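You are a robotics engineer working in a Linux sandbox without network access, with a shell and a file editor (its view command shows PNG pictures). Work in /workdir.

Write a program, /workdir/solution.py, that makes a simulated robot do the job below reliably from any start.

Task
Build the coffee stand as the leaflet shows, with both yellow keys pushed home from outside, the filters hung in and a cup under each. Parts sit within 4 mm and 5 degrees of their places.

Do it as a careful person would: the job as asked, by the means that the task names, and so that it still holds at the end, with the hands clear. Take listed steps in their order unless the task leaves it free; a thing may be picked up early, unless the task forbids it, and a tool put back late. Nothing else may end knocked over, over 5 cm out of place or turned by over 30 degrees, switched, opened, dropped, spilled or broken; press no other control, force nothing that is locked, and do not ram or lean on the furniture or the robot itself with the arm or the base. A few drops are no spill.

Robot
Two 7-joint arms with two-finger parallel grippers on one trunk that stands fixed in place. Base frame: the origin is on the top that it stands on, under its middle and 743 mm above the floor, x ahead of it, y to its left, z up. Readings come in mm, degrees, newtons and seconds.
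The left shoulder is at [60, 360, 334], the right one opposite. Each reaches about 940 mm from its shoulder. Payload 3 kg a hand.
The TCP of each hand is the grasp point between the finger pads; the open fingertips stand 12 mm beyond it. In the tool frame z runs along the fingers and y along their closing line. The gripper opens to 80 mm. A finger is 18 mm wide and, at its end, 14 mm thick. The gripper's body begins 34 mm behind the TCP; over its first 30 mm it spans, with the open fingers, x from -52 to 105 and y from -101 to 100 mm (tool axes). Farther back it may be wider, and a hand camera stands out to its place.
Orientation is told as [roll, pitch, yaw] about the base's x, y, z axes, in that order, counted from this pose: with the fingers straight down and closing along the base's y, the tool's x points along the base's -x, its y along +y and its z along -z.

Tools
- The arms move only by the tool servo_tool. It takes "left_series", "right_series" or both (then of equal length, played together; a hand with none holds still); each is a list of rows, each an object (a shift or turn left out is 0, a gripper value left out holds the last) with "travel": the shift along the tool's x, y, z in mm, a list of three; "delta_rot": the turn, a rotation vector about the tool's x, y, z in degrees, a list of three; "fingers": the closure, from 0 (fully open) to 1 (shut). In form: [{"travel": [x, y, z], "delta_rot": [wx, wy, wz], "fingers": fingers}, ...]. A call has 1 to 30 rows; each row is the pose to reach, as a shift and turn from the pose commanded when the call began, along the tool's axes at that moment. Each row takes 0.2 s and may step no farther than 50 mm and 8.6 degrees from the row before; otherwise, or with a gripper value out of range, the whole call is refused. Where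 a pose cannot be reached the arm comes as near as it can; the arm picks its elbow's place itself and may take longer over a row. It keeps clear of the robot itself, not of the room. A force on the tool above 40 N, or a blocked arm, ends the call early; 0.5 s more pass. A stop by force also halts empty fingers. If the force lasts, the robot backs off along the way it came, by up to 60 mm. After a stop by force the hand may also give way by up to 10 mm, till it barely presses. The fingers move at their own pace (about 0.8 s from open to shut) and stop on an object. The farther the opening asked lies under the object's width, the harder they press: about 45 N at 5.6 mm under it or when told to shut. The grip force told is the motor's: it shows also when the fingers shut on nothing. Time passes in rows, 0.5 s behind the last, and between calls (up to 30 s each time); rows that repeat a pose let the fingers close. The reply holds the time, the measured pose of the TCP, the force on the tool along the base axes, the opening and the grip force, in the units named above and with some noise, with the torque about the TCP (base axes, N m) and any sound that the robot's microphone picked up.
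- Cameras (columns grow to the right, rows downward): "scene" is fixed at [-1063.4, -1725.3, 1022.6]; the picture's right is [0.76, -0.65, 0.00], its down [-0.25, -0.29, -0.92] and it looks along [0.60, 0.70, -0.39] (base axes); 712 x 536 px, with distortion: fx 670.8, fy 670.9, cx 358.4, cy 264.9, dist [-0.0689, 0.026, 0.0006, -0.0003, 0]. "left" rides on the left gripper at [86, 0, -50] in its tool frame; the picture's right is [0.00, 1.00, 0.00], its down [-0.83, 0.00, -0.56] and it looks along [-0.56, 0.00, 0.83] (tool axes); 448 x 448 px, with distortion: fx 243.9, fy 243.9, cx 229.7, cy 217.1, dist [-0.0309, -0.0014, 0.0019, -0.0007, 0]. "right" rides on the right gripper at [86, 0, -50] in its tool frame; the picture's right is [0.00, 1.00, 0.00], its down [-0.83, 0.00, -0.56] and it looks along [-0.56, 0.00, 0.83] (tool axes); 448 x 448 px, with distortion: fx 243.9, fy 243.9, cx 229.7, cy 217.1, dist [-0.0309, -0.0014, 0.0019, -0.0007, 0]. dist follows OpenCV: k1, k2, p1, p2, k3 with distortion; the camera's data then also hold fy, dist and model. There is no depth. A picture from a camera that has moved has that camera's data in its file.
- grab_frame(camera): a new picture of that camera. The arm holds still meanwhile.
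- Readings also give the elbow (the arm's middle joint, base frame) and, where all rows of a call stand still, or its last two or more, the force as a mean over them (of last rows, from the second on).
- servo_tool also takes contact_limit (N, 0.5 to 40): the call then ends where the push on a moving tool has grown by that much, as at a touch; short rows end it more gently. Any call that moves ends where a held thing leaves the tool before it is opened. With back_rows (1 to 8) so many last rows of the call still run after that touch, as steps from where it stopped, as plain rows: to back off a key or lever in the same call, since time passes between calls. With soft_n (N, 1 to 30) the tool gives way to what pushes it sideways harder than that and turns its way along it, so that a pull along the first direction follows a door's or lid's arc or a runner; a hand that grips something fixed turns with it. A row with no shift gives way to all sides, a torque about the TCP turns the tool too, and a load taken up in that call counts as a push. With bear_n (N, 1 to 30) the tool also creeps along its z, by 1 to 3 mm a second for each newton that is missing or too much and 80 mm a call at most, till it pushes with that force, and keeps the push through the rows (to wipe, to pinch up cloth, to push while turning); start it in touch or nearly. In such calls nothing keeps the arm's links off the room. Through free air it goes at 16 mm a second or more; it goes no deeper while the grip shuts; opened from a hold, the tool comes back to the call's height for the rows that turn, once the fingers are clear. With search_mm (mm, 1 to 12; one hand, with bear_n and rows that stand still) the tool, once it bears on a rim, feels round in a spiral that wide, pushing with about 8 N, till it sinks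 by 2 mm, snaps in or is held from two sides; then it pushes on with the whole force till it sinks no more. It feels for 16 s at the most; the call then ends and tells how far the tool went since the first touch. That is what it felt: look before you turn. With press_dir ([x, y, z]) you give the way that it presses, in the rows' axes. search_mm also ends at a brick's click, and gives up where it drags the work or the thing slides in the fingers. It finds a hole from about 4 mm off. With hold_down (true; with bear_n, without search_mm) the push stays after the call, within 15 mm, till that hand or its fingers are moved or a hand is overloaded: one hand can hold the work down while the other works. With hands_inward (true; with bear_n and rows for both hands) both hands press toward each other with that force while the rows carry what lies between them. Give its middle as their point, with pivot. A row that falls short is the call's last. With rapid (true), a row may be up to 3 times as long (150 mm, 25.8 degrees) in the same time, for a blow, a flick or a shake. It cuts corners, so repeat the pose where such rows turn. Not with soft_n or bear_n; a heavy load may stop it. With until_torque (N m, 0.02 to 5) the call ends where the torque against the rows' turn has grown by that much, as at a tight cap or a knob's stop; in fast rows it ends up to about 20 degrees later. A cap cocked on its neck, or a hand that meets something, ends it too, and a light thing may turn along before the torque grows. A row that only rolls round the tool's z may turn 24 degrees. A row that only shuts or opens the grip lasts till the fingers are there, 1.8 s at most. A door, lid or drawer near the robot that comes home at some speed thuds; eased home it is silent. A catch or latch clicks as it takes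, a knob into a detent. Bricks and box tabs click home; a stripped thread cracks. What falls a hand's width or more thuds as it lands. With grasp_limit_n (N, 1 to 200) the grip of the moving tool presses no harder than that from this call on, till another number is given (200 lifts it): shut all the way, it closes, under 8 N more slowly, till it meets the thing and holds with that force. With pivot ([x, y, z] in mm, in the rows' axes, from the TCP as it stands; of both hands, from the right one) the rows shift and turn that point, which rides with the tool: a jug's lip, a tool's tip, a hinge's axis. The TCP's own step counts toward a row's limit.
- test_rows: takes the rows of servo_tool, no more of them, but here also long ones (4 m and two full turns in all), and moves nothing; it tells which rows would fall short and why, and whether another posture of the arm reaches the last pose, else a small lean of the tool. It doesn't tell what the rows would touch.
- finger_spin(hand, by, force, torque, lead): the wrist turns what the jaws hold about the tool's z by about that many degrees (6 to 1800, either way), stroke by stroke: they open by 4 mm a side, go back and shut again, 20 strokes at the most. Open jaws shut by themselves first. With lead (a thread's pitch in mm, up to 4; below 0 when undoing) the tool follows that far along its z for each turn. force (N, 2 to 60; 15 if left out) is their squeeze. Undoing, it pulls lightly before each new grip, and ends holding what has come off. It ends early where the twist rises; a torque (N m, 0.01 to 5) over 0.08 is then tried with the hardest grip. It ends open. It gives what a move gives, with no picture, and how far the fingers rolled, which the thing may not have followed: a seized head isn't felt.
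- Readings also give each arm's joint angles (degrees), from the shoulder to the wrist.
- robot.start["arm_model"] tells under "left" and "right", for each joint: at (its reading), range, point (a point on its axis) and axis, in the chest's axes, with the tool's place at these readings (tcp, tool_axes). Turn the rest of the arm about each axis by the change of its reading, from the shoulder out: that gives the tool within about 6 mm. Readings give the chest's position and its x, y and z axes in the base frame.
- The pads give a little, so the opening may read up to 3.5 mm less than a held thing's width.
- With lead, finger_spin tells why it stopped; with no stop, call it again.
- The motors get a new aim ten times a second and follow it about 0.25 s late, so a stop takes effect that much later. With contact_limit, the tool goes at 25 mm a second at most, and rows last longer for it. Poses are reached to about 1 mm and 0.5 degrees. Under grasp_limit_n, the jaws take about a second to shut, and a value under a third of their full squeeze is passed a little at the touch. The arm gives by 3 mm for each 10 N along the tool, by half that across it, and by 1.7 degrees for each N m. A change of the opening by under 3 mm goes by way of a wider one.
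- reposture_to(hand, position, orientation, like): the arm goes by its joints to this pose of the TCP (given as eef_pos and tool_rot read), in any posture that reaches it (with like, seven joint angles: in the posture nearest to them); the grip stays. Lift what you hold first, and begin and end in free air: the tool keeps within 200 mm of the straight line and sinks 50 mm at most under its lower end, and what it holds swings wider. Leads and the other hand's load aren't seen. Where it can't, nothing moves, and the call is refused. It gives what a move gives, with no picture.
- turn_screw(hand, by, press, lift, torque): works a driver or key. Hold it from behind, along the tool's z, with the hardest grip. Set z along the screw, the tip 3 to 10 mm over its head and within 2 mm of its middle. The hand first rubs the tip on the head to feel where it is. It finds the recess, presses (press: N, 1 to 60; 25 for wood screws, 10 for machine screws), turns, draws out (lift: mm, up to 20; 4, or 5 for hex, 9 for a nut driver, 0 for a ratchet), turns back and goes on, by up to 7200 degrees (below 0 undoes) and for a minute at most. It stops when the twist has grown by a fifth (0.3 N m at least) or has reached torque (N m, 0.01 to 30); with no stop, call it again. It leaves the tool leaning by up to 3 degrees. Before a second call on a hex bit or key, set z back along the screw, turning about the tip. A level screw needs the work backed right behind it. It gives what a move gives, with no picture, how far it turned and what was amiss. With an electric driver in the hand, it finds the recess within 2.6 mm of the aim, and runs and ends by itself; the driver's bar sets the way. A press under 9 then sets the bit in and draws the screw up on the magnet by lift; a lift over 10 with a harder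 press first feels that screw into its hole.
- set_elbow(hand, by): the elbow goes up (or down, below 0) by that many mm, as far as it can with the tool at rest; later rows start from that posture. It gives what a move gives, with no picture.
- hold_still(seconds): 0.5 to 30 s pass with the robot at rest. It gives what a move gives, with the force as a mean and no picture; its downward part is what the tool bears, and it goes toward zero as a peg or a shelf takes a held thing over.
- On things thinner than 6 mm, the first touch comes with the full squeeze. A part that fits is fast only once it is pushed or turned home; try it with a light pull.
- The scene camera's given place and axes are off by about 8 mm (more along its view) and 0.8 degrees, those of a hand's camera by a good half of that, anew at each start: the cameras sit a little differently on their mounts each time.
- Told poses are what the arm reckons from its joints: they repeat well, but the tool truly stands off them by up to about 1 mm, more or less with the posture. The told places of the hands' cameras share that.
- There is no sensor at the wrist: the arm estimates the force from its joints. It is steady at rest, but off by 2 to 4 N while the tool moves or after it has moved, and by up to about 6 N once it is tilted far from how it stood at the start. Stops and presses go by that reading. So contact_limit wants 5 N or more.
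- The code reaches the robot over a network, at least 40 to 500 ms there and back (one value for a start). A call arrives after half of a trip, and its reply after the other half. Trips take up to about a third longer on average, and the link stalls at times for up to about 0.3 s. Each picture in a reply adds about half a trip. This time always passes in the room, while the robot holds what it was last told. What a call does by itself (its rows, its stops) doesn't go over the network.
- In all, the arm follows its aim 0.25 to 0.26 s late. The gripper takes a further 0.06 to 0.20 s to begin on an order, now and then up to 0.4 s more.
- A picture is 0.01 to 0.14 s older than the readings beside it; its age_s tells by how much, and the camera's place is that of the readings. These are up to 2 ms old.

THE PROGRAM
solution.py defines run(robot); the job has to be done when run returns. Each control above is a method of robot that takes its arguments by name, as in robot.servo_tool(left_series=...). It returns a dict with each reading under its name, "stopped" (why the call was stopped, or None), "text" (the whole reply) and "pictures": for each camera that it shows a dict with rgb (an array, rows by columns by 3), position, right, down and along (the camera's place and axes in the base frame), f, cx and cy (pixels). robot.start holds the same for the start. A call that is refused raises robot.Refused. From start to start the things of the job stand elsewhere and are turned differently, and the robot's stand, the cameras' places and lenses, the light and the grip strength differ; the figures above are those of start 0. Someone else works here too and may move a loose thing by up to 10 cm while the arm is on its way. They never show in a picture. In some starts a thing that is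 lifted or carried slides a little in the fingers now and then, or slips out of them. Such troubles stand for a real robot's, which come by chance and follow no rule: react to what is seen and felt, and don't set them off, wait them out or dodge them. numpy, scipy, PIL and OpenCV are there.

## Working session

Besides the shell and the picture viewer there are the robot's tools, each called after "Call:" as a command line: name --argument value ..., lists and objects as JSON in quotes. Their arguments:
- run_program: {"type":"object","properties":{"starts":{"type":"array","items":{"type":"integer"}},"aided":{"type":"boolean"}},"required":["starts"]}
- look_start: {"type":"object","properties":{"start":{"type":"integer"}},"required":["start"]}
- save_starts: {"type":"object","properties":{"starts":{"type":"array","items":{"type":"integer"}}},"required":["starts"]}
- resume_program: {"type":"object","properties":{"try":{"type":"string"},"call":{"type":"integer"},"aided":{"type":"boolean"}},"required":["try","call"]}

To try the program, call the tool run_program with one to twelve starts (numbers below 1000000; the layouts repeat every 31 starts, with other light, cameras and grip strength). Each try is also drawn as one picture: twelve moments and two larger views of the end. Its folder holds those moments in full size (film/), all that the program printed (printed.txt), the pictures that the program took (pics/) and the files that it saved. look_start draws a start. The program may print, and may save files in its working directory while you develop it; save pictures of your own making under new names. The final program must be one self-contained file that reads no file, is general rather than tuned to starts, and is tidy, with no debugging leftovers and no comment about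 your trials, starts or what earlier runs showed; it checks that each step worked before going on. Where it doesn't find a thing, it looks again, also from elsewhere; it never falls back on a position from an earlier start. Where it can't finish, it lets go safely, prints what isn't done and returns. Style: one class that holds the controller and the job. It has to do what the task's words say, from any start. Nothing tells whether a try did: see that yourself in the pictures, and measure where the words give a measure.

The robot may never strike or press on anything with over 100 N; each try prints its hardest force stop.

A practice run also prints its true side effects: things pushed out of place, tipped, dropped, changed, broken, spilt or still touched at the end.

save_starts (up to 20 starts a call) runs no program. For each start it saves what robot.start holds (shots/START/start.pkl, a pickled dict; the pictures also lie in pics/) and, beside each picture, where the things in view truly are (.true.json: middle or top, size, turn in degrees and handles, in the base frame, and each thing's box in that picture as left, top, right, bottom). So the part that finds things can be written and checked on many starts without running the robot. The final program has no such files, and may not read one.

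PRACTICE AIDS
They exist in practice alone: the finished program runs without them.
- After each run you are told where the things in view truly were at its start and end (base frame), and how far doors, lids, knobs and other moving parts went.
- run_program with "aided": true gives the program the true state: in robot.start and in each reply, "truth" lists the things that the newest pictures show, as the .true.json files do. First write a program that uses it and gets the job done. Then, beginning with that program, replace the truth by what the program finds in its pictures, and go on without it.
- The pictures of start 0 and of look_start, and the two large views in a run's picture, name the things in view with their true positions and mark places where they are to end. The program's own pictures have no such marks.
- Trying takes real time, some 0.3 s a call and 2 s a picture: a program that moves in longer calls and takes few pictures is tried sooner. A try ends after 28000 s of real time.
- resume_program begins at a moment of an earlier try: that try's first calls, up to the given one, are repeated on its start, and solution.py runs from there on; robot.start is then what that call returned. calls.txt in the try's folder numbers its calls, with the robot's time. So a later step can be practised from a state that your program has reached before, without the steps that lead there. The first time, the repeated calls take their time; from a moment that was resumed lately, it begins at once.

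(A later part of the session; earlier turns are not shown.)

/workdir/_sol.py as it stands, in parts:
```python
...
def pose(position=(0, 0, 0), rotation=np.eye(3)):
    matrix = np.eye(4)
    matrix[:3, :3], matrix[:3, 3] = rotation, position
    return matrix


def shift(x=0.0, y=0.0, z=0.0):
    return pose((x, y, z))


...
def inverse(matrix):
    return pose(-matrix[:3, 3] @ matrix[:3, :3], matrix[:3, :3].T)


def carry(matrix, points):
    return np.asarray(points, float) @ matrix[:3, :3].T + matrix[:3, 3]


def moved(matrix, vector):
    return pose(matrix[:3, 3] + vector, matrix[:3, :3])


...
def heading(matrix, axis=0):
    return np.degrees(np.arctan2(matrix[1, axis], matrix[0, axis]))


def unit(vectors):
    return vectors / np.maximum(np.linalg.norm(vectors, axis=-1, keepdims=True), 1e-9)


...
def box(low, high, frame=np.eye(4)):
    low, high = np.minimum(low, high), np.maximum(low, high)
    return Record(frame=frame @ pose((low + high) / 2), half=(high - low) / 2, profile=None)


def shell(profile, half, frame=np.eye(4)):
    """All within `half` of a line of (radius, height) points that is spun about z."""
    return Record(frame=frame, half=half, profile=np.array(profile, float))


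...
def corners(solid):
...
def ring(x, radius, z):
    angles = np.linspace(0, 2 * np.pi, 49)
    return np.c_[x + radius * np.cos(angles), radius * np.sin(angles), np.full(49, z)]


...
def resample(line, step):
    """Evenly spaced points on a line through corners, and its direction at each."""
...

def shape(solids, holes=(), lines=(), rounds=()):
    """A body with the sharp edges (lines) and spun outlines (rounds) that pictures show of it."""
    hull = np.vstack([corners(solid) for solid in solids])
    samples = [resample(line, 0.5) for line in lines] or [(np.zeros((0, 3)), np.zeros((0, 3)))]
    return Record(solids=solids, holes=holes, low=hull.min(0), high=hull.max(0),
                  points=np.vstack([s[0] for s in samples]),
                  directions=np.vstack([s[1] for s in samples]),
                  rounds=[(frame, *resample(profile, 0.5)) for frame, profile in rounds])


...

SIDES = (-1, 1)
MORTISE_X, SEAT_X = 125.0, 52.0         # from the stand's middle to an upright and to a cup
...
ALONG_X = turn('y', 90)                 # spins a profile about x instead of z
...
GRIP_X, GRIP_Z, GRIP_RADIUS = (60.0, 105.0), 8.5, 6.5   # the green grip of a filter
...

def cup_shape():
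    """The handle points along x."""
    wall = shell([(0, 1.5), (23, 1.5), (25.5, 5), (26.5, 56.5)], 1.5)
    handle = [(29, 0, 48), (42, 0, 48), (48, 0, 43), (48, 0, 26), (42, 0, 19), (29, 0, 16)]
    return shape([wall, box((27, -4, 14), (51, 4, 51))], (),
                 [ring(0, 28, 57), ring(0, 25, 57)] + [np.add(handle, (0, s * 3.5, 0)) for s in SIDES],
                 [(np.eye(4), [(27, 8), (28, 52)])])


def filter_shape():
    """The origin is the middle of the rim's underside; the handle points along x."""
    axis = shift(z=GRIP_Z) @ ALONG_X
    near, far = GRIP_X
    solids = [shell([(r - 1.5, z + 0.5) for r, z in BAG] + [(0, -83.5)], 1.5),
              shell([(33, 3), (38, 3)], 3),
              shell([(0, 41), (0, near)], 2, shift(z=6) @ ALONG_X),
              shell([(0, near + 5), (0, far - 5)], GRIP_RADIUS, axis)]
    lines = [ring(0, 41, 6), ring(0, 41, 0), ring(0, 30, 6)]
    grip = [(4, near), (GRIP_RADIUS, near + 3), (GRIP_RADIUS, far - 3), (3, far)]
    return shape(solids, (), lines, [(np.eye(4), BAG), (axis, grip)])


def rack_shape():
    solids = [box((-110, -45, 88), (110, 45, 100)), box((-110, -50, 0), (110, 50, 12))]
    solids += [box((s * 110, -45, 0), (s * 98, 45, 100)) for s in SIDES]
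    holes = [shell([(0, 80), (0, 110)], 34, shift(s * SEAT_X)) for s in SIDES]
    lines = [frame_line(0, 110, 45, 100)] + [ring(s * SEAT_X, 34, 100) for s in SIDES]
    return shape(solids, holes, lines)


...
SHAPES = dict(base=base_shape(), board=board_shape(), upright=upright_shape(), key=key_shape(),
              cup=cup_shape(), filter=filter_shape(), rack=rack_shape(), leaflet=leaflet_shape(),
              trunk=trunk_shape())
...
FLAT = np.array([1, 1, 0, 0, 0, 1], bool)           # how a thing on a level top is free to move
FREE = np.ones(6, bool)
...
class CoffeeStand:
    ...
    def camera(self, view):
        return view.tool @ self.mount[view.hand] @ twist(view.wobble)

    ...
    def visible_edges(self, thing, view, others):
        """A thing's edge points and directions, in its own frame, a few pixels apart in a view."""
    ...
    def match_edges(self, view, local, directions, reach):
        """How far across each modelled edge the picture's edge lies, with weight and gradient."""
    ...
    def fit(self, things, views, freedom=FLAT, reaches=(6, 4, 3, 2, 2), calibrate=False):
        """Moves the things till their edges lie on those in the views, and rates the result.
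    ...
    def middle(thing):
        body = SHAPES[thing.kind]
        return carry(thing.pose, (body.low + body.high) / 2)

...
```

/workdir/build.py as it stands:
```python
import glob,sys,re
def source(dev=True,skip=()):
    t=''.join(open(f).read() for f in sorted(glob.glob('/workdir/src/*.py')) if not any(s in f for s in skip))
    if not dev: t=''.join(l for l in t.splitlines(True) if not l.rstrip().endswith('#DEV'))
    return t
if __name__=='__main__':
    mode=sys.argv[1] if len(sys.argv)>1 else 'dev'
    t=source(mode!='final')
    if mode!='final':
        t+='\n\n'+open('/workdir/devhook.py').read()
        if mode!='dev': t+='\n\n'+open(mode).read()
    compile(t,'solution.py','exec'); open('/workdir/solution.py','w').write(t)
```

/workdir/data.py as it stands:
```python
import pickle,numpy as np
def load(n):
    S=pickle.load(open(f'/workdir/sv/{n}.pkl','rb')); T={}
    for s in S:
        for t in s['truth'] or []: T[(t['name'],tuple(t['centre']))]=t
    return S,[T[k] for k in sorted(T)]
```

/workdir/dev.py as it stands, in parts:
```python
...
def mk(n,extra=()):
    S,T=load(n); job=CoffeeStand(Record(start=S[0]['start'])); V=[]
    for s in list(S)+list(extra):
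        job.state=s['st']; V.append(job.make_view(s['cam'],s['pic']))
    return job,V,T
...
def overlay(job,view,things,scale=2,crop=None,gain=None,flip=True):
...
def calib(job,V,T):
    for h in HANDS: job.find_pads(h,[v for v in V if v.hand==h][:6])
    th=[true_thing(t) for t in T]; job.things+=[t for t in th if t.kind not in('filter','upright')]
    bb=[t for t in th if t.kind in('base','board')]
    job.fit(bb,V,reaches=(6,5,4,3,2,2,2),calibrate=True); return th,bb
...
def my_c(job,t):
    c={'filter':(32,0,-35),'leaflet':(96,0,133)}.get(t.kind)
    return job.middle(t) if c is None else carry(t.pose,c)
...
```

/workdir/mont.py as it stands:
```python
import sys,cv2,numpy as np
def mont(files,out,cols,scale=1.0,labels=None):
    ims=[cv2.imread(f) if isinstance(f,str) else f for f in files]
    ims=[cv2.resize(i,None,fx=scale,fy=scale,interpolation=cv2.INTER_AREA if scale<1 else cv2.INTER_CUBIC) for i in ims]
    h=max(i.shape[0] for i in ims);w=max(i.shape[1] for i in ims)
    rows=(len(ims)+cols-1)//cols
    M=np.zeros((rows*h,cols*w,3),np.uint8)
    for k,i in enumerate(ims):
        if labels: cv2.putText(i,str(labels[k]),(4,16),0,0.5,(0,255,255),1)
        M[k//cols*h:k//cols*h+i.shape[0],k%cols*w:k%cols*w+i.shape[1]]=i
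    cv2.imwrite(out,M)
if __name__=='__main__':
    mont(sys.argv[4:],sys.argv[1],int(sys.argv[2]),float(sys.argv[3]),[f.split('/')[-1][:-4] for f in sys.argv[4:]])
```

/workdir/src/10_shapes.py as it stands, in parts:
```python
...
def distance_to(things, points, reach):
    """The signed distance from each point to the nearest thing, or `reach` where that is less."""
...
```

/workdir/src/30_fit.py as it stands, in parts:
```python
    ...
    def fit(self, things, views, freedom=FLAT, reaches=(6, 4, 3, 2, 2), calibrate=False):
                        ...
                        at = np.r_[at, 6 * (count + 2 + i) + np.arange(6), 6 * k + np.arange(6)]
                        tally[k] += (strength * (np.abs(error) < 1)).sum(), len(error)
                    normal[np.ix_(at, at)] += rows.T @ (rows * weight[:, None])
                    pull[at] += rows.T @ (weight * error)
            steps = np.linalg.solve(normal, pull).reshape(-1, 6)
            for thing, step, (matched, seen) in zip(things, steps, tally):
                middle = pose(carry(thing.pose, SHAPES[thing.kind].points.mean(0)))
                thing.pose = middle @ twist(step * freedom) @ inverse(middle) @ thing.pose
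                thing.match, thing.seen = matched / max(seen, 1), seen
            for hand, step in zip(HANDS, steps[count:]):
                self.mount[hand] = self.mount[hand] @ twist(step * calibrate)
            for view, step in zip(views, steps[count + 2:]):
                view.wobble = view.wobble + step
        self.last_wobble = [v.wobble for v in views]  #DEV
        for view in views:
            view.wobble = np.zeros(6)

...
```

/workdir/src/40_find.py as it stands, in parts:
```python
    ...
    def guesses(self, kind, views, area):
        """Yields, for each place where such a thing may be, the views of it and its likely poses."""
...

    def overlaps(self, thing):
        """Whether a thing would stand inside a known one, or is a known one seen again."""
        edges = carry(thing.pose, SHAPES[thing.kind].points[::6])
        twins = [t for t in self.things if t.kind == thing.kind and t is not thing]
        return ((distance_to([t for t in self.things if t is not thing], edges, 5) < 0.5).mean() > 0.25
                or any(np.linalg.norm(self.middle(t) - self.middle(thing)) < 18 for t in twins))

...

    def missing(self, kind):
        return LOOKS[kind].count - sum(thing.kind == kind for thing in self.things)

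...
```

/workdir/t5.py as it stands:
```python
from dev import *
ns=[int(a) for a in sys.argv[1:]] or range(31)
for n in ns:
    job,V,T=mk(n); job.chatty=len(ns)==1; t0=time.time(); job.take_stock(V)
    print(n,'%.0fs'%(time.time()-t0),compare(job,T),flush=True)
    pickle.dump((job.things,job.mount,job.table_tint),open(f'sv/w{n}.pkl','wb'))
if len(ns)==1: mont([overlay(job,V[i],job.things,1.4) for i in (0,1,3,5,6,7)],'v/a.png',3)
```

View /workdir/v/a.png

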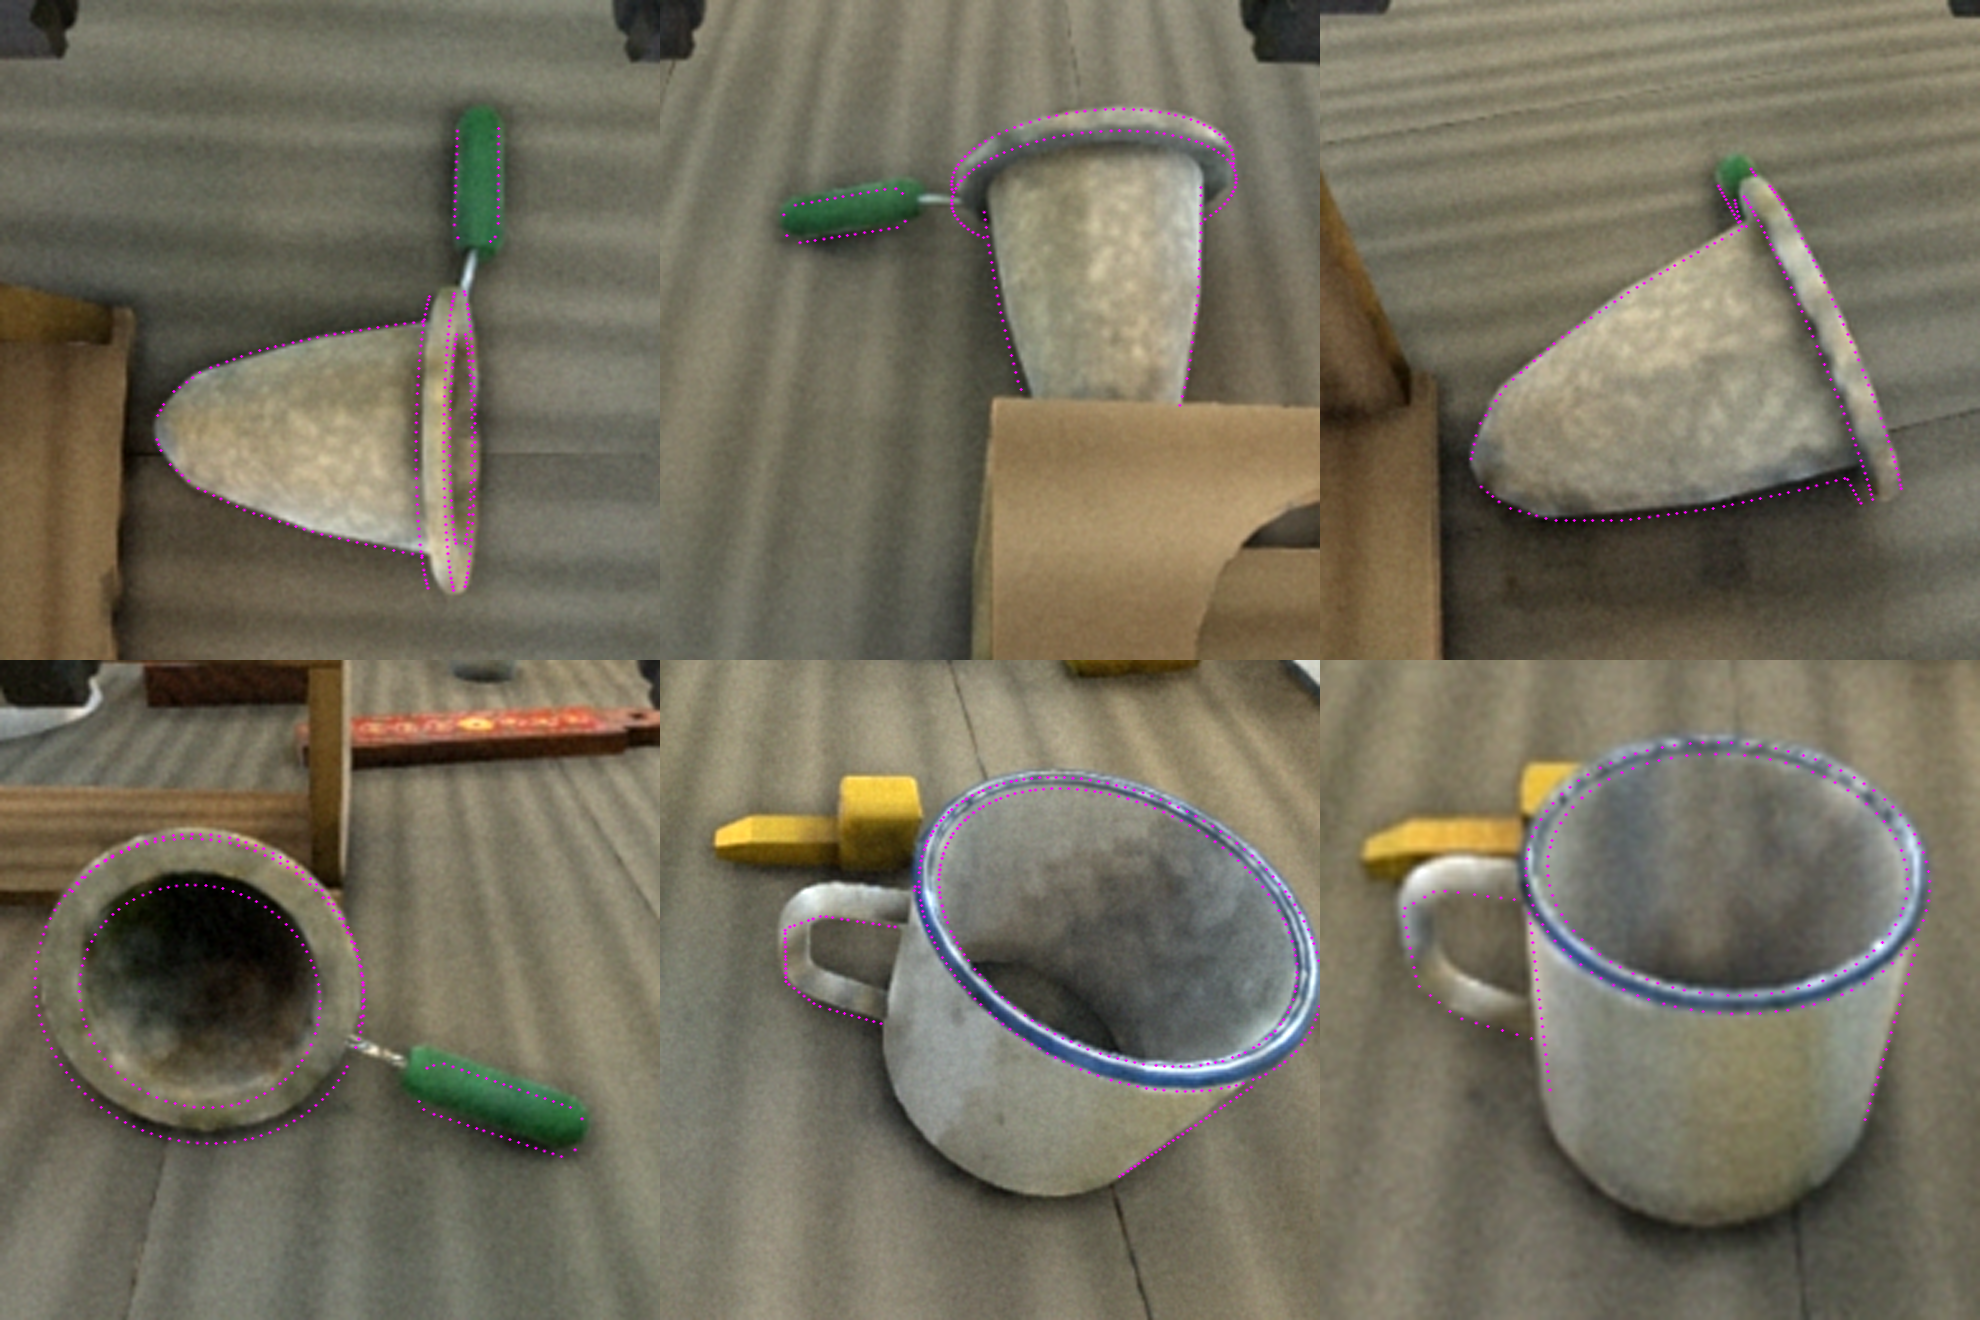

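```bash
cd /workdir && python3 - <<'E'
s=open('src/10_shapes.py').read()
a=s.index("def shape(solids"); b=s.index("SIDES = (-1, 1)")
s=s[:a]+'''def shape(solids, holes=(), lines=(), tubes=(), spun=None):
    """A body with what pictures show of it: sharp edges, round bars and a profile spun about z."""
    hull = np.vstack([corners(solid) for solid in solids])
    samples = [(*resample(line, 0.5), 0) for line in lines]
    samples += [(*resample(line, 0.5), side * radius) for line, radius in tubes for side in (-1, 1)]
    samples = samples or [(hull, hull, 0)]
    return Record(solids=solids, holes=holes, low=hull.min(0), high=hull.max(0),
                  points=np.vstack([s[0] for s in samples]),
                  directions=np.vstack([s[1] for s in samples]),
                  radii=np.vstack([np.full((len(s[0]), 1), s[2]) for s in samples]),
                  spun=spun and resample(spun, 0.5))


def outline(body, eye):
    """Points and directions of a shape's edges as seen from an eye in the shape's frame."""
    points = [body.points + body.radii * unit(np.cross(body.directions, body.points - eye))]
    directions = [body.directions]
    if body.spun:
        profile, slope = body.spun
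        cosine = (profile[:, 0] - slope[:, 0] / slope[:, 1] * (profile[:, 1] - eye[2])) / np.hypot(*eye[:2])
        seen = np.abs(cosine) < 0.9
        for side in (-1, 1):
            angle = np.arctan2(eye[1], eye[0]) + side * np.arccos(cosine[seen])
            around = np.c_[np.cos(angle), np.sin(angle), np.ones(len(angle))]
            points.append(around * profile[seen][:, [0, 0, 1]])
            directions.append(around * slope[seen][:, [0, 0, 1]])
    return np.vstack(points), np.vstack(directions)


'''+s[b:]
open('src/10_shapes.py','w').write(s)
E
cat > t6.py <<'E'
from dev import *
import _sol
ex=pickle.load(open('runs/004_start1/shots.pkl','rb')); ex2=pickle.load(open('runs/005_start1/shots.pkl','rb'))
def fshape(p):
    BAG=[(p['b0'],-1),(p['b1'],-15),(p['b2'],-35),(p['b3'],-55),(p['b4'],-70),(p['b5'],-79),(3,p['tip'])]
    r=p['r']; 
    solids=[shell([(a-1.5,z+0.5) for a,z in BAG]+[(0,-83.5)],1.5),shell([(p['Ri'],r),(p['Ro'],r)],r),shell([(0,41),(0,60)],1.5,shift(z=6)@ALONG_X),shell([(0,p['g0']+6),(0,p['g1']-6)],p['gr'],shift(z=p['gz'])@ALONG_X)]
    return shape(solids,(),(),[(ring(0,p['Ro'],r),r),(ring(0,p['Ri'],r),r),([(p['g0']+3,0,p['gz']),(p['g1']-4,0,p['gz']+p['gd'])],p['gr']),([(p['g0']+4,-3,p['gz']),(p['g0']+4,3,p['gz'])],4),([(p['g1']-5,-3,p['gz']+p['gd']),(p['g1']-5,3,p['gz']+p['gd'])],5)],BAG)
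def cshape(p):
    h=[(29,0,p['z0']),(p['x1'],0,p['z1']),(p['x2'],0,p['z2']),(p['x2'],0,p['z3']),(p['x4'],0,p['z4']),(29,0,p['z5'])]
    wall=shell([(0,1.5),(23,1.5),(25.5,5),(26.5,56.5)],1.5)
    return shape([wall,box((27,-2,15),(49,2,49))][:1],(),(),[(ring(0,p['R'],p['Z']),p['r']),(h,p['hr']),(ring(0,p['Rb'],3),3)],[(p['w0'],8),(p['w1'],52)])
def score(job,t,views):
    s=n=0
    for v in views:
        p,d=job.visible_edges(t,v,[o for o in job.things if o is not t])
        if not len(p): continue
        A=inverse(job.camera(v))@t.pose; e,w,_=job.match_edges(v,carry(A,p),d@A[:3,:3].T,3); s+=(w*np.exp(-e**2/1.5)).sum(); n+=len(e)
    return s/n
def tune(kind,fn,p,cases,freedom):
    for step in (1.,.5,.5,.25):
        _sol.SHAPES[kind]=fn(p)
        for job,t,vs in cases: job.fit([t],vs,freedom,(6,4,3,2,2))
        def f(): _sol.SHAPES[kind]=fn(p); return np.mean([score(*c) for c in cases])
        b=f()
        for k in p:
            for s in(step,-step):
                while 1:
                    p[k]+=s; x=f()
                    if x>b+1e-4: b=x
                    else: p[k]-=s; break
        f(); print(kind,round(b,3),p,flush=True)
job,V,T=mk(1,ex+ex2); L=V[10:10+len(ex)]; R=V[10+len(ex):]
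th,bb=calib(job,V[:10]+L[9:11],T)
f=pickle.load(open('v/f.pkl','rb')); f.pose=moved(f.pose,[0,0,2.5])
tune('filter',fshape,dict(b0=31,b1=29.5,b2=26.5,b3=22,b4=16.5,b5=11,tip=-84.3,r=2.5,Ri=32.5,Ro=38.5,g0=60,g1=106,gr=6.5,gz=8.5,gd=0),[(job,f,R[10:15])],FREE)
print(f.pose,my_c(job,f),np.degrees(np.arccos(f.pose[2,2])))
cs=[t for t in th if t.kind=='cup']
tune('cup',cshape,dict(z0=47,x1=42,z1=47,x2=47.5,z2=42,z3=27,x4=42,z4=20,z5=17,R=27,Z=56.5,r=1.6,hr=3,Rb=24,w0=27.5,w1=28),[(job,c,R[6:9]+L[9:11]) for c in cs],FLAT)
print([(job.middle(c),heading(c.pose)) for c in cs]); c=cs[0]
def ov(v,t,r): return overlay(job,v,[t],scale=300/r,crop=(job.middle(t),r))
mont([ov(v,f,100) for v in R[10:14]]+[ov(v,c,r) for v,r in ((R[7],150),(R[8],60))],'v/a.png',3)
E
python3 - <<'E'
s=open('/workdir/src/10_shapes.py').read()
a=s.index("def cup_shape"); b=s.index("def rack_shape")
s=s[:a]+'''def cup_shape():
    """The handle points along x."""
    wall = shell([(0, 1.5), (23, 1.5), (25.5, 5), (26.5, 56.5)], 1.5)
    handle = [(29, 0, 47), (42, 0, 47), (47.5, 0, 42), (47.5, 0, 27), (42, 0, 20), (29, 0, 17)]
    return shape([wall, box((27, -2.5, 15), (50, 2.5, 49))], (), (),
                 [(ring(0, 27, 56.5), 1.6), (ring(0, 24, 3), 3), (handle, 3)], [(27.5, 8), (28, 52)])


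def filter_shape():
    """The origin is the middle of the rim's underside; the handle points along x."""
    near, far = GRIP_X
    solids = [shell([(r - 1.5, z + 0.5) for r, z in BAG] + [(0, -83.5)], 1.5),
              shell([(32.5, 2.5), (38.5, 2.5)], 2.5),
              shell([(0, 41), (0, near)], 1.5, shift(z=6) @ ALONG_X),
              shell([(0, near + 6), (0, far - 6)], GRIP_RADIUS, shift(z=GRIP_Z) @ ALONG_X)]
    tubes = [(ring(0, 38.5, 2.5), 2.5), (ring(0, 32.5, 2.5), 2.5),
             ([(near + 3, 0, GRIP_Z), (far - 4, 0, GRIP_Z)], GRIP_RADIUS)]
    tubes += [([(x, -3, GRIP_Z), (x, 3, GRIP_Z)], 5) for x in (near + 5, far - 5)]
    return shape(solids, (), (), tubes, BAG)


'''+s[b:]
open('/workdir/src/10_shapes.py','w').write(s)
E
time python3 t6.py
```

```text
filter 0.57 {'b0': 31.0, 'b1': 28.5, 'b2': 26.5, 'b3': 21.0, 'b4': 17.5, 'b5': 11.0, 'tip': -85.3, 'r': 2.5, 'Ri': 32.5, 'Ro': 38.5, 'g0': 60.0, 'g1': 106.0, 'gr': 7.5, 'gz': 8.5, 'gd': 0.0}
filter 0.598 {'b0': 31.5, 'b1': 28.5, 'b2': 26.5, 'b3': 21.0, 'b4': 17.0, 'b5': 10.0, 'tip': -84.8, 'r': 2.5, 'Ri': 32.5, 'Ro': 38.0, 'g0': 60.5, 'g1': 106.5, 'gr': 7.0, 'gz': 9.0, 'gd': -0.5}
filter 0.665 {'b0': 30.5, 'b1': 29.0, 'b2': 26.5, 'b3': 21.0, 'b4': 17.5, 'b5': 10.0, 'tip': -84.8, 'r': 2.5, 'Ri': 32.0, 'Ro': 37.5, 'g0': 60.5, 'g1': 106.5, 'gr': 7.0, 'gz': 9.0, 'gd': 0.0}
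filter 0.7 {'b0': 30.75, 'b1': 29.0, 'b2': 26.5, 'b3': 21.0, 'b4': 17.5, 'b5': 10.75, 'tip': -85.55, 'r': 2.5, 'Ri': 31.75, 'Ro': 37.25, 'g0': 60.75, 'g1': 106.5, 'gr': 7.0, 'gz': 8.75, 'gd': 0.0}
[[   0.93    0.35    0.02  261.02]
 [  -0.09    0.29   -0.95 -709.65]
 [  -0.34    0.89    0.3    39.51]
 [   0.      0.      0.      1.  ]] [ 290.21 -679.03   18.07] 72.69205619289241
cup 0.596 {'z0': 49.0, 'x1': 43.0, 'z1': 47.0, 'x2': 46.5, 'z2': 44.0, 'z3': 27.0, 'x4': 42.0, 'z4': 20.0, 'z5': 17.0, 'R': 27.0, 'Z': 56.5, 'r': 0.6000000000000001, 'hr': 3.0, 'Rb': 23.0, 'w0': 27.5, 'w1': 28.0}
cup 0.644 {'z0': 49.0, 'x1': 43.0, 'z1': 47.0, 'x2': 46.5, 'z2': 42.5, 'z3': 27.0, 'x4': 41.0, 'z4': 20.0, 'z5': 17.0, 'R': 27.0, 'Z': 56.5, 'r': 0.6000000000000001, 'hr': 3.0, 'Rb': 23.0, 'w0': 27.5, 'w1': 27.5}
cup 0.649 {'z0': 49.0, 'x1': 43.0, 'z1': 47.0, 'x2': 46.5, 'z2': 42.5, 'z3': 27.5, 'x4': 41.0, 'z4': 20.5, 'z5': 17.0, 'R': 27.0, 'Z': 56.5, 'r': 0.6000000000000001, 'hr': 3.0, 'Rb': 23.0, 'w0': 28.0, 'w1': 27.5}
cup 0.668 {'z0': 49.0, 'x1': 43.0, 'z1': 47.5, 'x2': 46.5, 'z2': 42.25, 'z3': 27.0, 'x4': 41.0, 'z4': 20.5, 'z5': 17.0, 'R': 27.0, 'Z': 56.25, 'r': 0.6000000000000001, 'hr': 2.75, 'Rb': 23.0, 'w0': 27.75, 'w1': 27.5}
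[(array([ 405.73, -268.91,   29.  ]), np.float64(170.55221035160054)), (array([399.79, -67.09,  29.  ]), np.float64(-68.42587736994086))]
real	0m13.799s
user	0m13.747s
sys	0m0.216s
```

View /workdir/v/a.png

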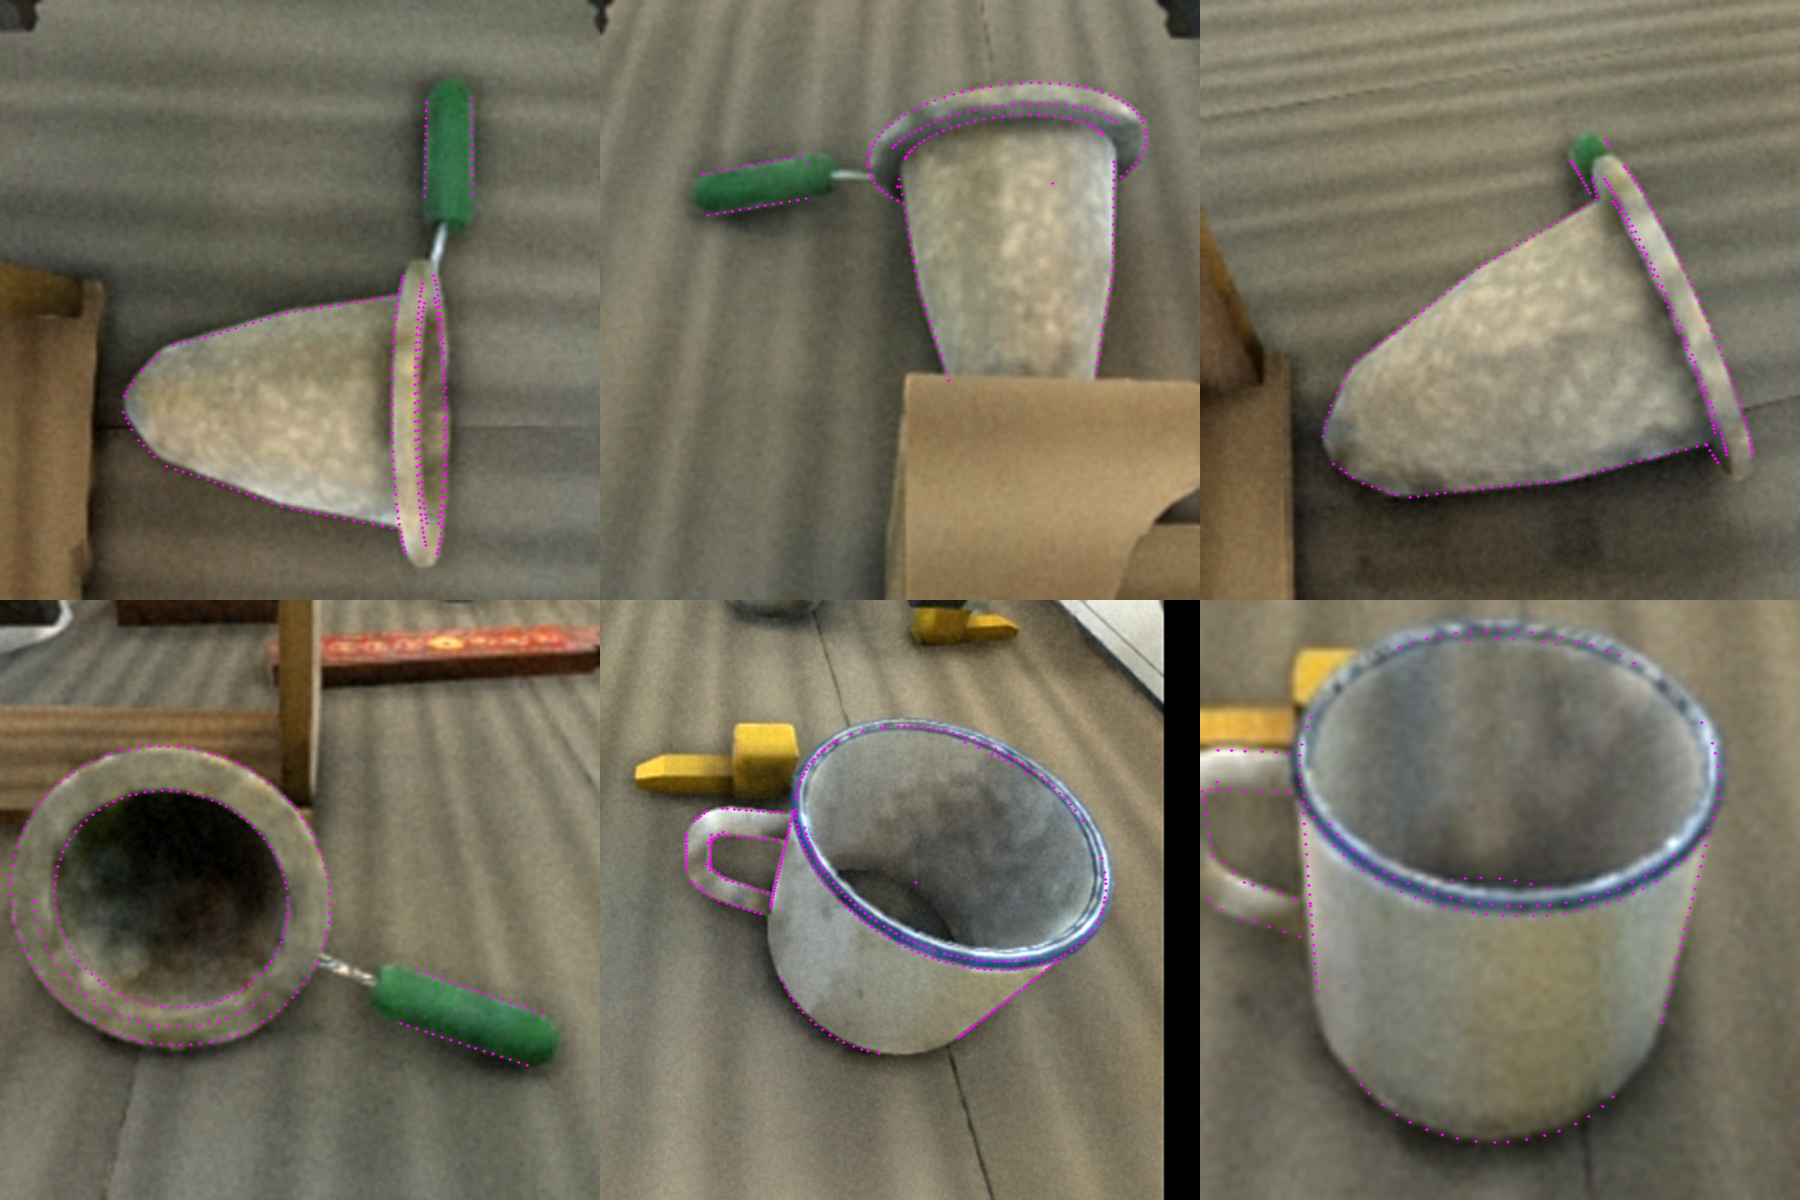

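```bash
cd /workdir && python3 - <<'E'
s=open('src/10_shapes.py').read()
a=s.index("def cup_shape"); b=s.index("def rack_shape")
s=s[:a]+'''def cup_shape():
    """The handle points along x."""
    handle = [(29, 0, 49), (43, 0, 47.5), (46.5, 0, 42.5), (46.5, 0, 27), (41, 0, 20.5), (29, 0, 17)]
    solids = [shell([(0, 1.5), (23, 1.5), (26, 6), (26.2, 56.3)], 1.5), box((27, -2.5, 16), (48.5, 2.5, 50))]
    tubes = [(ring(0, 26.7, 56.3), 1.5), (ring(0, 23, 3), 3), (handle, 2.8)]
    return shape(solids, (), (), tubes, [(27.7, 8), (27.7, 52)])


def filter_shape():
    """The origin is the middle of the rim's underside; the handle points along x."""
    near, far = GRIP_X
    solids = [shell([(r - 1.5, z + 0.5) for r, z in BAG] + [(0, -84)], 1.5),
              shell([(32, 2.5), (37.5, 2.5)], 2.5),
              shell([(0, 41), (0, near)], 1.5, shift(z=5) @ ALONG_X),
              shell([(0, near + 7.5), (0, far - 7)], GRIP_RADIUS, shift(z=GRIP_Z) @ ALONG_X)]
    tubes = [(ring(0, 37.5, 2.5), 2.5), (ring(0, 32, 2.5), 2.5),
             ([(near + 3, 0, GRIP_Z), (far - 5, 0, GRIP_Z)], GRIP_RADIUS)]
    tubes += [([(x, -2 * y, GRIP_Z - 2 * z), (x, 2 * y, GRIP_Z + 2 * z)], 6.5)
              for x in (near + 6.5, far - 6.5) for y, z in ((1, 0), (0, 1))]
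    return shape(solids, (), (), tubes, BAG)


'''+s[b:]
import re
s=re.sub(r"BAG = .*","BAG = [(30.8, -1), (29, -15), (26.5, -35), (21, -55), (17.3, -70), (10.7, -79), (3, -85.3)]",s)
s=re.sub(r"GRIP_X, GRIP_Z, GRIP_RADIUS = .*","GRIP_X, GRIP_Z, GRIP_RADIUS = (60.0, 106.0), 8.7, 6.9   # the green grip of a filter",s)
open('src/10_shapes.py','w').write(s)
s=open('src/40_find.py').read()
a=s.index("    def overlaps"); b=s.index("    def missing")
s=s[:a]+'''    def overlaps(self, thing, others):
        """Whether a thing would stand inside one of the others, or is one of them seen again."""
        edges = carry(thing.pose, SHAPES[thing.kind].points[::6])
        return ((distance_to(others, edges, 5) < 1).mean() > 0.2 or edges[:, 2].min() < -15
                or any(np.linalg.norm(self.middle(t) - self.middle(thing)) < 18
                       for t in others if t.kind == thing.kind))

    def detect(self, kind, views, wanted, area=TABLE):
        """Up to so many things of a kind that the views show and that aren't known yet, best first."""
        found = []
        for near, poses in self.guesses(kind, views, area):
            tries = [t for t in (Record(kind=kind, pose=p) for p in poses) if not self.overlaps(t, self.things + found)]
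            for thing in tries:
                self.fit([thing], near, LOOKS[kind].freedom, (7, 5, 4, 3, 2, 2))
            if self.chatty: print('   ', kind, [(self.middle(t).round(), round(heading(t.pose)), round(float(t.match), 2), int(t.seen)) for t in tries])  #DEV
            tries = [t for t in tries if t.match > LOOKS[kind].least and not self.overlaps(t, self.things + found)]
            found += sorted(tries, key=lambda t: -t.match)[:1]
            if sum(t.match > LOOKS[kind].least + 0.2 for t in found) >= wanted:
                break
        return sorted(found, key=lambda t: -t.match)[:wanted]

'''+s[b:]
open('src/40_find.py','w').write(s)
s=open('src/30_fit.py').read()
s=s.replace("matched / max(seen, 1), seen","matched / (seen + 15), seen")
open('src/30_fit.py','w').write(s)
E
time python3 t5.py
```

```text
0 7s !!fi 17.7/7/0.42 !!fi 45.4/96/0.32 ba 0.4/0/0.92 cu 2.2/0/0.56 cu 2.2/2/0.47 bo 0.4/-0/0.94 ra 0.5/-0/0.89 leaflet:MISSING up 0.6/0/0.94 up 0.7/0/0.62 ke 0.8/-0/0.82 ke 0.9/0/0.80
1 5s !!fi 246.0/25/0.58 !!fi 7.1/25/0.58 ba 0.7/-0/0.90 cu 3.3/2/0.52 cu 1.2/-2/0.56 bo 0.8/0/0.95 ra 0.5/-0/0.91 le 1.3/0/0.78 up 0.4/0/0.90 up 0.4/0/0.87 ke 0.3/1/0.88 ke 0.8/-0/0.79
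2 6s !!fi 85.2/77/0.33 fi 0.4/1/0.88 ba 1.0/1/0.93 cu 2.2/-2/0.47 !!cu 2.9/4/0.54 bo 0.6/-0/0.96 ra 0.9/-0/0.90 !!le 601.5/-65/0.22 up 0.8/0/0.95 up 0.4/0/0.83 ke 0.5/0/0.81 ke 0.6/0/0.83
3 6s !!fi 3.0/7/0.54 !!fi 4.5/12/0.43 ba 0.4/1/0.90 cu 4.0/-3/0.46 !!cu 1.8/4/0.47 bo 0.1/-0/0.96 ra 0.3/0/0.92 le 1.8/0/0.78 up 0.5/0/0.85 up 0.3/0/0.90 !!ke 4.3/12/0.58 ke 0.7/0/0.86
4 6s !!fi 63.9/109/0.35 !!fi 44.2/83/0.35 ba 1.7/0/0.84 !!cu 4.1/-3/0.43 cu 2.4/3/0.46 bo 1.5/1/0.95 ra 1.9/-0/0.92 le 1.8/0/0.78 up 1.7/0/0.75 up 2.0/0/0.86 !!ke 14.3/0/0.70 ke 0.4/1/0.82
5 8s !!fi 134.5/34/0.34 !!fi 17.7/-13/0.33 ba 0.5/1/0.90 cu 1.6/-2/0.51 !!cu 13.2/94/0.38 bo 1.1/-1/0.93 ra 0.1/0/0.94 le 1.2/-0/0.85 up 0.8/0/0.72 up 0.5/0/0.94 ke 0.4/0/0.84 !!ke 15.2/-1/0.64
6 5s fi 0.4/4/0.58 !!fi 2.7/12/0.55 ba 0.7/0/0.90 cu 2.0/3/0.50 cu 1.1/0/0.55 bo 0.3/-0/0.94 ra 0.4/0/0.92 le 1.0/0/0.84 up 0.6/0/0.79 up 0.8/0/0.95 ke 0.6/-0/0.85 ke 0.4/-0/0.80
7 6s !!fi 308.9/85/0.30 !!fi 39.5/72/0.30 ba 0.9/-0/0.88 cu 3.9/3/0.48 cu 2.7/-1/0.50 bo 1.2/0/0.94 ra 0.8/-0/0.86 le 2.1/0/0.86 up 1.0/0/0.86 up 0.9/0/0.64 ke 0.4/0/0.84 ke 0.1/-1/0.82
8 6s !!fi 38.4/37/0.34 !!fi 46.5/-22/0.34 ba 0.6/-0/0.92 cu 2.6/4/0.51 !!cu 10.4/37/0.42 bo 1.3/-0/0.90 ra 0.3/-0/0.89 le 2.2/1/0.80 up 1.1/0/0.94 up 1.2/0/0.72 ke 0.7/0/0.84 ke 0.4/-0/0.78
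9 5s !!fi 75.7/59/0.34 fi 1.4/2/0.67 ba 0.3/1/0.89 cu 2.5/-3/0.51 cu 3.8/-0/0.56 bo 0.8/0/0.93 ra 0.8/-0/0.91 le 1.7/-0/0.81 up 0.6/0/0.80 up 0.8/0/0.95 ke 0.3/-1/0.85 ke 0.2/0/0.90
10 7s !!fi 74.0/119/0.60 !!fi 14.1/-5/0.32 ba 1.3/-0/0.87 cu 2.9/2/0.53 cu 3.9/-1/0.47 bo 1.7/-0/0.91 ra 0.7/-0/0.92 le 1.4/-0/0.74 up 1.8/0/0.94 up 1.0/0/0.66 !!ke 4.2/10/0.63 ke 0.4/-0/0.90
11 8s !!fi 241.3/40/0.39 !!fi 82.4/41/0.39 ba 0.9/0/0.92 !!cu 4.6/2/0.46 !!cu 4.1/0/0.49 bo 0.7/1/0.94 ra 0.2/-0/0.88 le 1.3/-0/0.81 up 0.3/0/0.85 up 0.4/0/0.81 !!ke 34.0/171/0.52 !!ke 9.3/0/0.51
12 6s !!fi 84.7/45/0.41 !!fi 289.7/61/0.41 ba 0.7/0/0.93 cu 1.0/2/0.52 cu 2.6/-3/0.59 bo 1.0/-0/0.94 ra 0.6/0/0.93 le 1.0/-0/0.81 up 0.5/0/0.71 up 0.6/0/0.93 ke 0.5/-1/0.81 ke 0.8/-1/0.83
13 7s fi 0.6/2/0.82 !!fi 295.9/-69/0.82 ba 1.9/1/0.94 cu 2.6/0/0.53 cu 1.8/2/0.60 bo 1.3/0/0.95 ra 1.6/-0/0.87 le 2.2/0/0.79 up 0.7/0/0.94 up 1.0/0/0.68 ke 1.3/0/0.85 ke 0.4/0/0.81
14 7s !!fi 4.3/1/0.64 !!fi 21.4/15/0.40 ba 0.5/0/0.86 cu 2.0/4/0.46 cu 1.0/-2/0.55 bo 1.3/-0/0.88 ra 0.2/-0/0.84 leaflet:MISSING up 1.3/0/0.91 up 0.3/0/0.61 ke 0.7/0/0.86 ke 0.3/-0/0.79
15 6s !!fi 13.1/115/0.32 !!fi 36.3/69/0.37 ba 1.0/0/0.90 cu 3.3/-2/0.50 !!cu 3.0/4/0.53 bo 0.7/0/0.95 ra 1.1/0/0.86 leaflet:MISSING up 0.8/0/0.94 up 0.4/0/0.70 ke 0.9/-0/0.86 ke 1.0/1/0.78
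16 7s !!fi 274.3/51/0.54 !!fi 4.5/-1/0.54 ba 0.6/0/0.91 cu 3.8/-1/0.47 cu 0.6/-0/0.61 bo 0.5/-0/0.94 ra 0.6/0/0.91 leaflet:MISSING up 0.5/0/0.64 up 0.9/0/0.93 ke 0.1/0/0.85 ke 0.9/0/0.80
17 8s !!fi 83.3/57/0.36 !!fi 75.1/155/0.52 ba 1.1/0/0.84 cu 2.2/-0/0.52 cu 2.0/1/0.59 bo 1.0/0/0.93 ra 0.6/-0/0.74 leaflet:MISSING up 1.5/0/0.94 up 0.4/0/0.84 ke 1.0/0/0.85 !!ke 193.5/100/0.85
18 8s !!fi 55.7/92/0.38 !!fi 158.8/49/0.38 ba 0.8/0/0.88 cu 3.6/-0/0.46 cu 2.0/-2/0.48 bo 0.8/-0/0.92 ra 0.5/0/0.85 !!le 26.6/0/0.56 up 1.5/0/0.93 up 0.1/0/0.66 ke 0.4/0/0.80 ke 0.5/-0/0.82
19 8s !!fi 81.7/43/0.39 !!fi 35.3/80/0.44 ba 0.1/-0/0.93 cu 1.7/-1/0.46 cu 1.1/-3/0.58 bo 0.7/0/0.94 ra 0.7/0/0.93 leaflet:MISSING up 1.2/0/0.93 up 0.2/0/0.69 ke 1.0/0/0.86 ke 0.8/-0/0.87
20 7s !!fi 14.6/5/0.41 !!fi 27.8/57/0.32 ba 0.5/-0/0.89 cu 1.9/3/0.51 cu 1.8/-4/0.51 bo 0.9/-1/0.92 ra 0.9/0/0.90 le 1.0/0/0.83 up 0.6/0/0.87 up 0.7/0/0.85 ke 1.0/-0/0.79 !!ke 16.2/0/0.61
21 5s !!fi 257.6/5/0.33 !!fi 15.8/5/0.33 ba 0.3/-0/0.94 cu 1.3/2/0.61 cu 2.8/3/0.53 bo 0.7/-0/0.94 ra 0.6/0/0.92 le 2.0/0/0.83 up 0.8/0/0.84 up 0.3/0/0.89 ke 1.7/-0/0.83 ke 1.1/1/0.82
22 7s !!fi 420.0/103/0.41 !!fi 83.1/24/0.41 ba 0.9/-0/0.90 !!cu 2.5/4/0.49 cu 1.6/-3/0.52 bo 1.0/-0/0.94 ra 0.4/0/0.91 le 2.0/0/0.81 up 0.0/0/0.71 up 1.1/0/0.86 !!ke 8.6/-0/0.58 ke 1.2/1/0.83
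23 9s !!fi 36.0/104/0.37 !!fi 76.9/161/0.63 ba 0.7/0/0.91 !!cu 2.7/5/0.47 cu 2.3/2/0.61 bo 1.4/-0/0.92 ra 1.2/0/0.61 leaflet:MISSING up 0.5/0/0.77 up 0.8/0/0.95 ke 1.0/1/0.87 !!ke 34.0/172/0.57
24 7s !!fi 13.9/14/0.36 !!fi 46.7/-7/0.35 ba 0.8/0/0.88 cu 3.1/-2/0.48 cu 3.2/-3/0.52 bo 0.7/0/0.92 ra 0.4/-0/0.93 le 0.4/0/0.80 up 0.7/0/0.80 up 1.0/0/0.95 ke 0.4/0/0.84 !!ke 4.5/11/0.58
25 7s !!fi 286.2/21/0.42 !!fi 3.3/21/0.42 ba 0.7/0/0.95 cu 1.4/3/0.58 !!cu 3.8/-7/0.51 bo 0.6/0/0.93 ra 0.8/0/0.92 leaflet:MISSING up 0.2/0/0.83 up 0.4/0/0.92 ke 1.4/0/0.78 ke 0.7/1/0.84
26 6s !!fi 631.1/157/0.41 !!fi 535.4/157/0.41 ba 1.2/-0/0.85 cu 2.9/-3/0.56 cu 2.3/-2/0.59 bo 0.4/0/0.94 !!ra 5.8/-0/0.44 leaflet:MISSING up 0.2/0/0.77 up 0.2/0/0.93 ke 0.2/0/0.86 ke 0.5/-1/0.83
27 7s !!fi 17.6/39/0.37 fi 3.3/1/0.79 ba 1.1/-0/0.95 cu 2.0/3/0.53 !!cu 2.8/8/0.57 bo 0.7/0/0.95 ra 0.8/0/0.92 le 1.5/0/0.82 up 1.1/0/0.95 !!up 21.7/180/0.53 !!ke 4.7/14/0.55 ke 0.5/0/0.87
28 7s !!fi 352.0/2/0.72 fi 0.7/2/0.72 ba 0.4/-0/0.90 cu 1.3/-0/0.64 cu 2.0/-1/0.63 bo 0.5/0/0.93 ra 0.4/-0/0.93 !!le 4.1/-0/0.82 up 0.6/0/0.94 up 0.6/0/0.72 ke 0.6/-0/0.88 ke 0.2/-0/0.84
29 6s fi 3.7/-1/0.63 !!fi 66.3/147/0.45 ba 0.6/-0/0.92 cu 2.0/-3/0.53 cu 3.0/4/0.45 bo 0.3/-0/0.94 ra 0.9/-0/0.70 le 1.9/0/0.78 up 0.2/0/0.77 up 1.1/0/0.86 ke 1.2/1/0.84 ke 0.5/0/0.85
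30 6s !!fi 113.1/120/0.38 !!fi 33.1/120/0.38 ba 0.5/0/0.84 cu 3.5/-3/0.52 cu 0.9/2/0.57 bo 0.7/0/0.95 ra 1.3/-0/0.60 le 1.6/0/0.78 up 0.6/0/0.81 up 0.8/0/0.90 ke 0.7/-0/0.86 ke 0.4/-0/0.85
real	3m24.792s
user	4m14.355s
sys	0m0.399s
```

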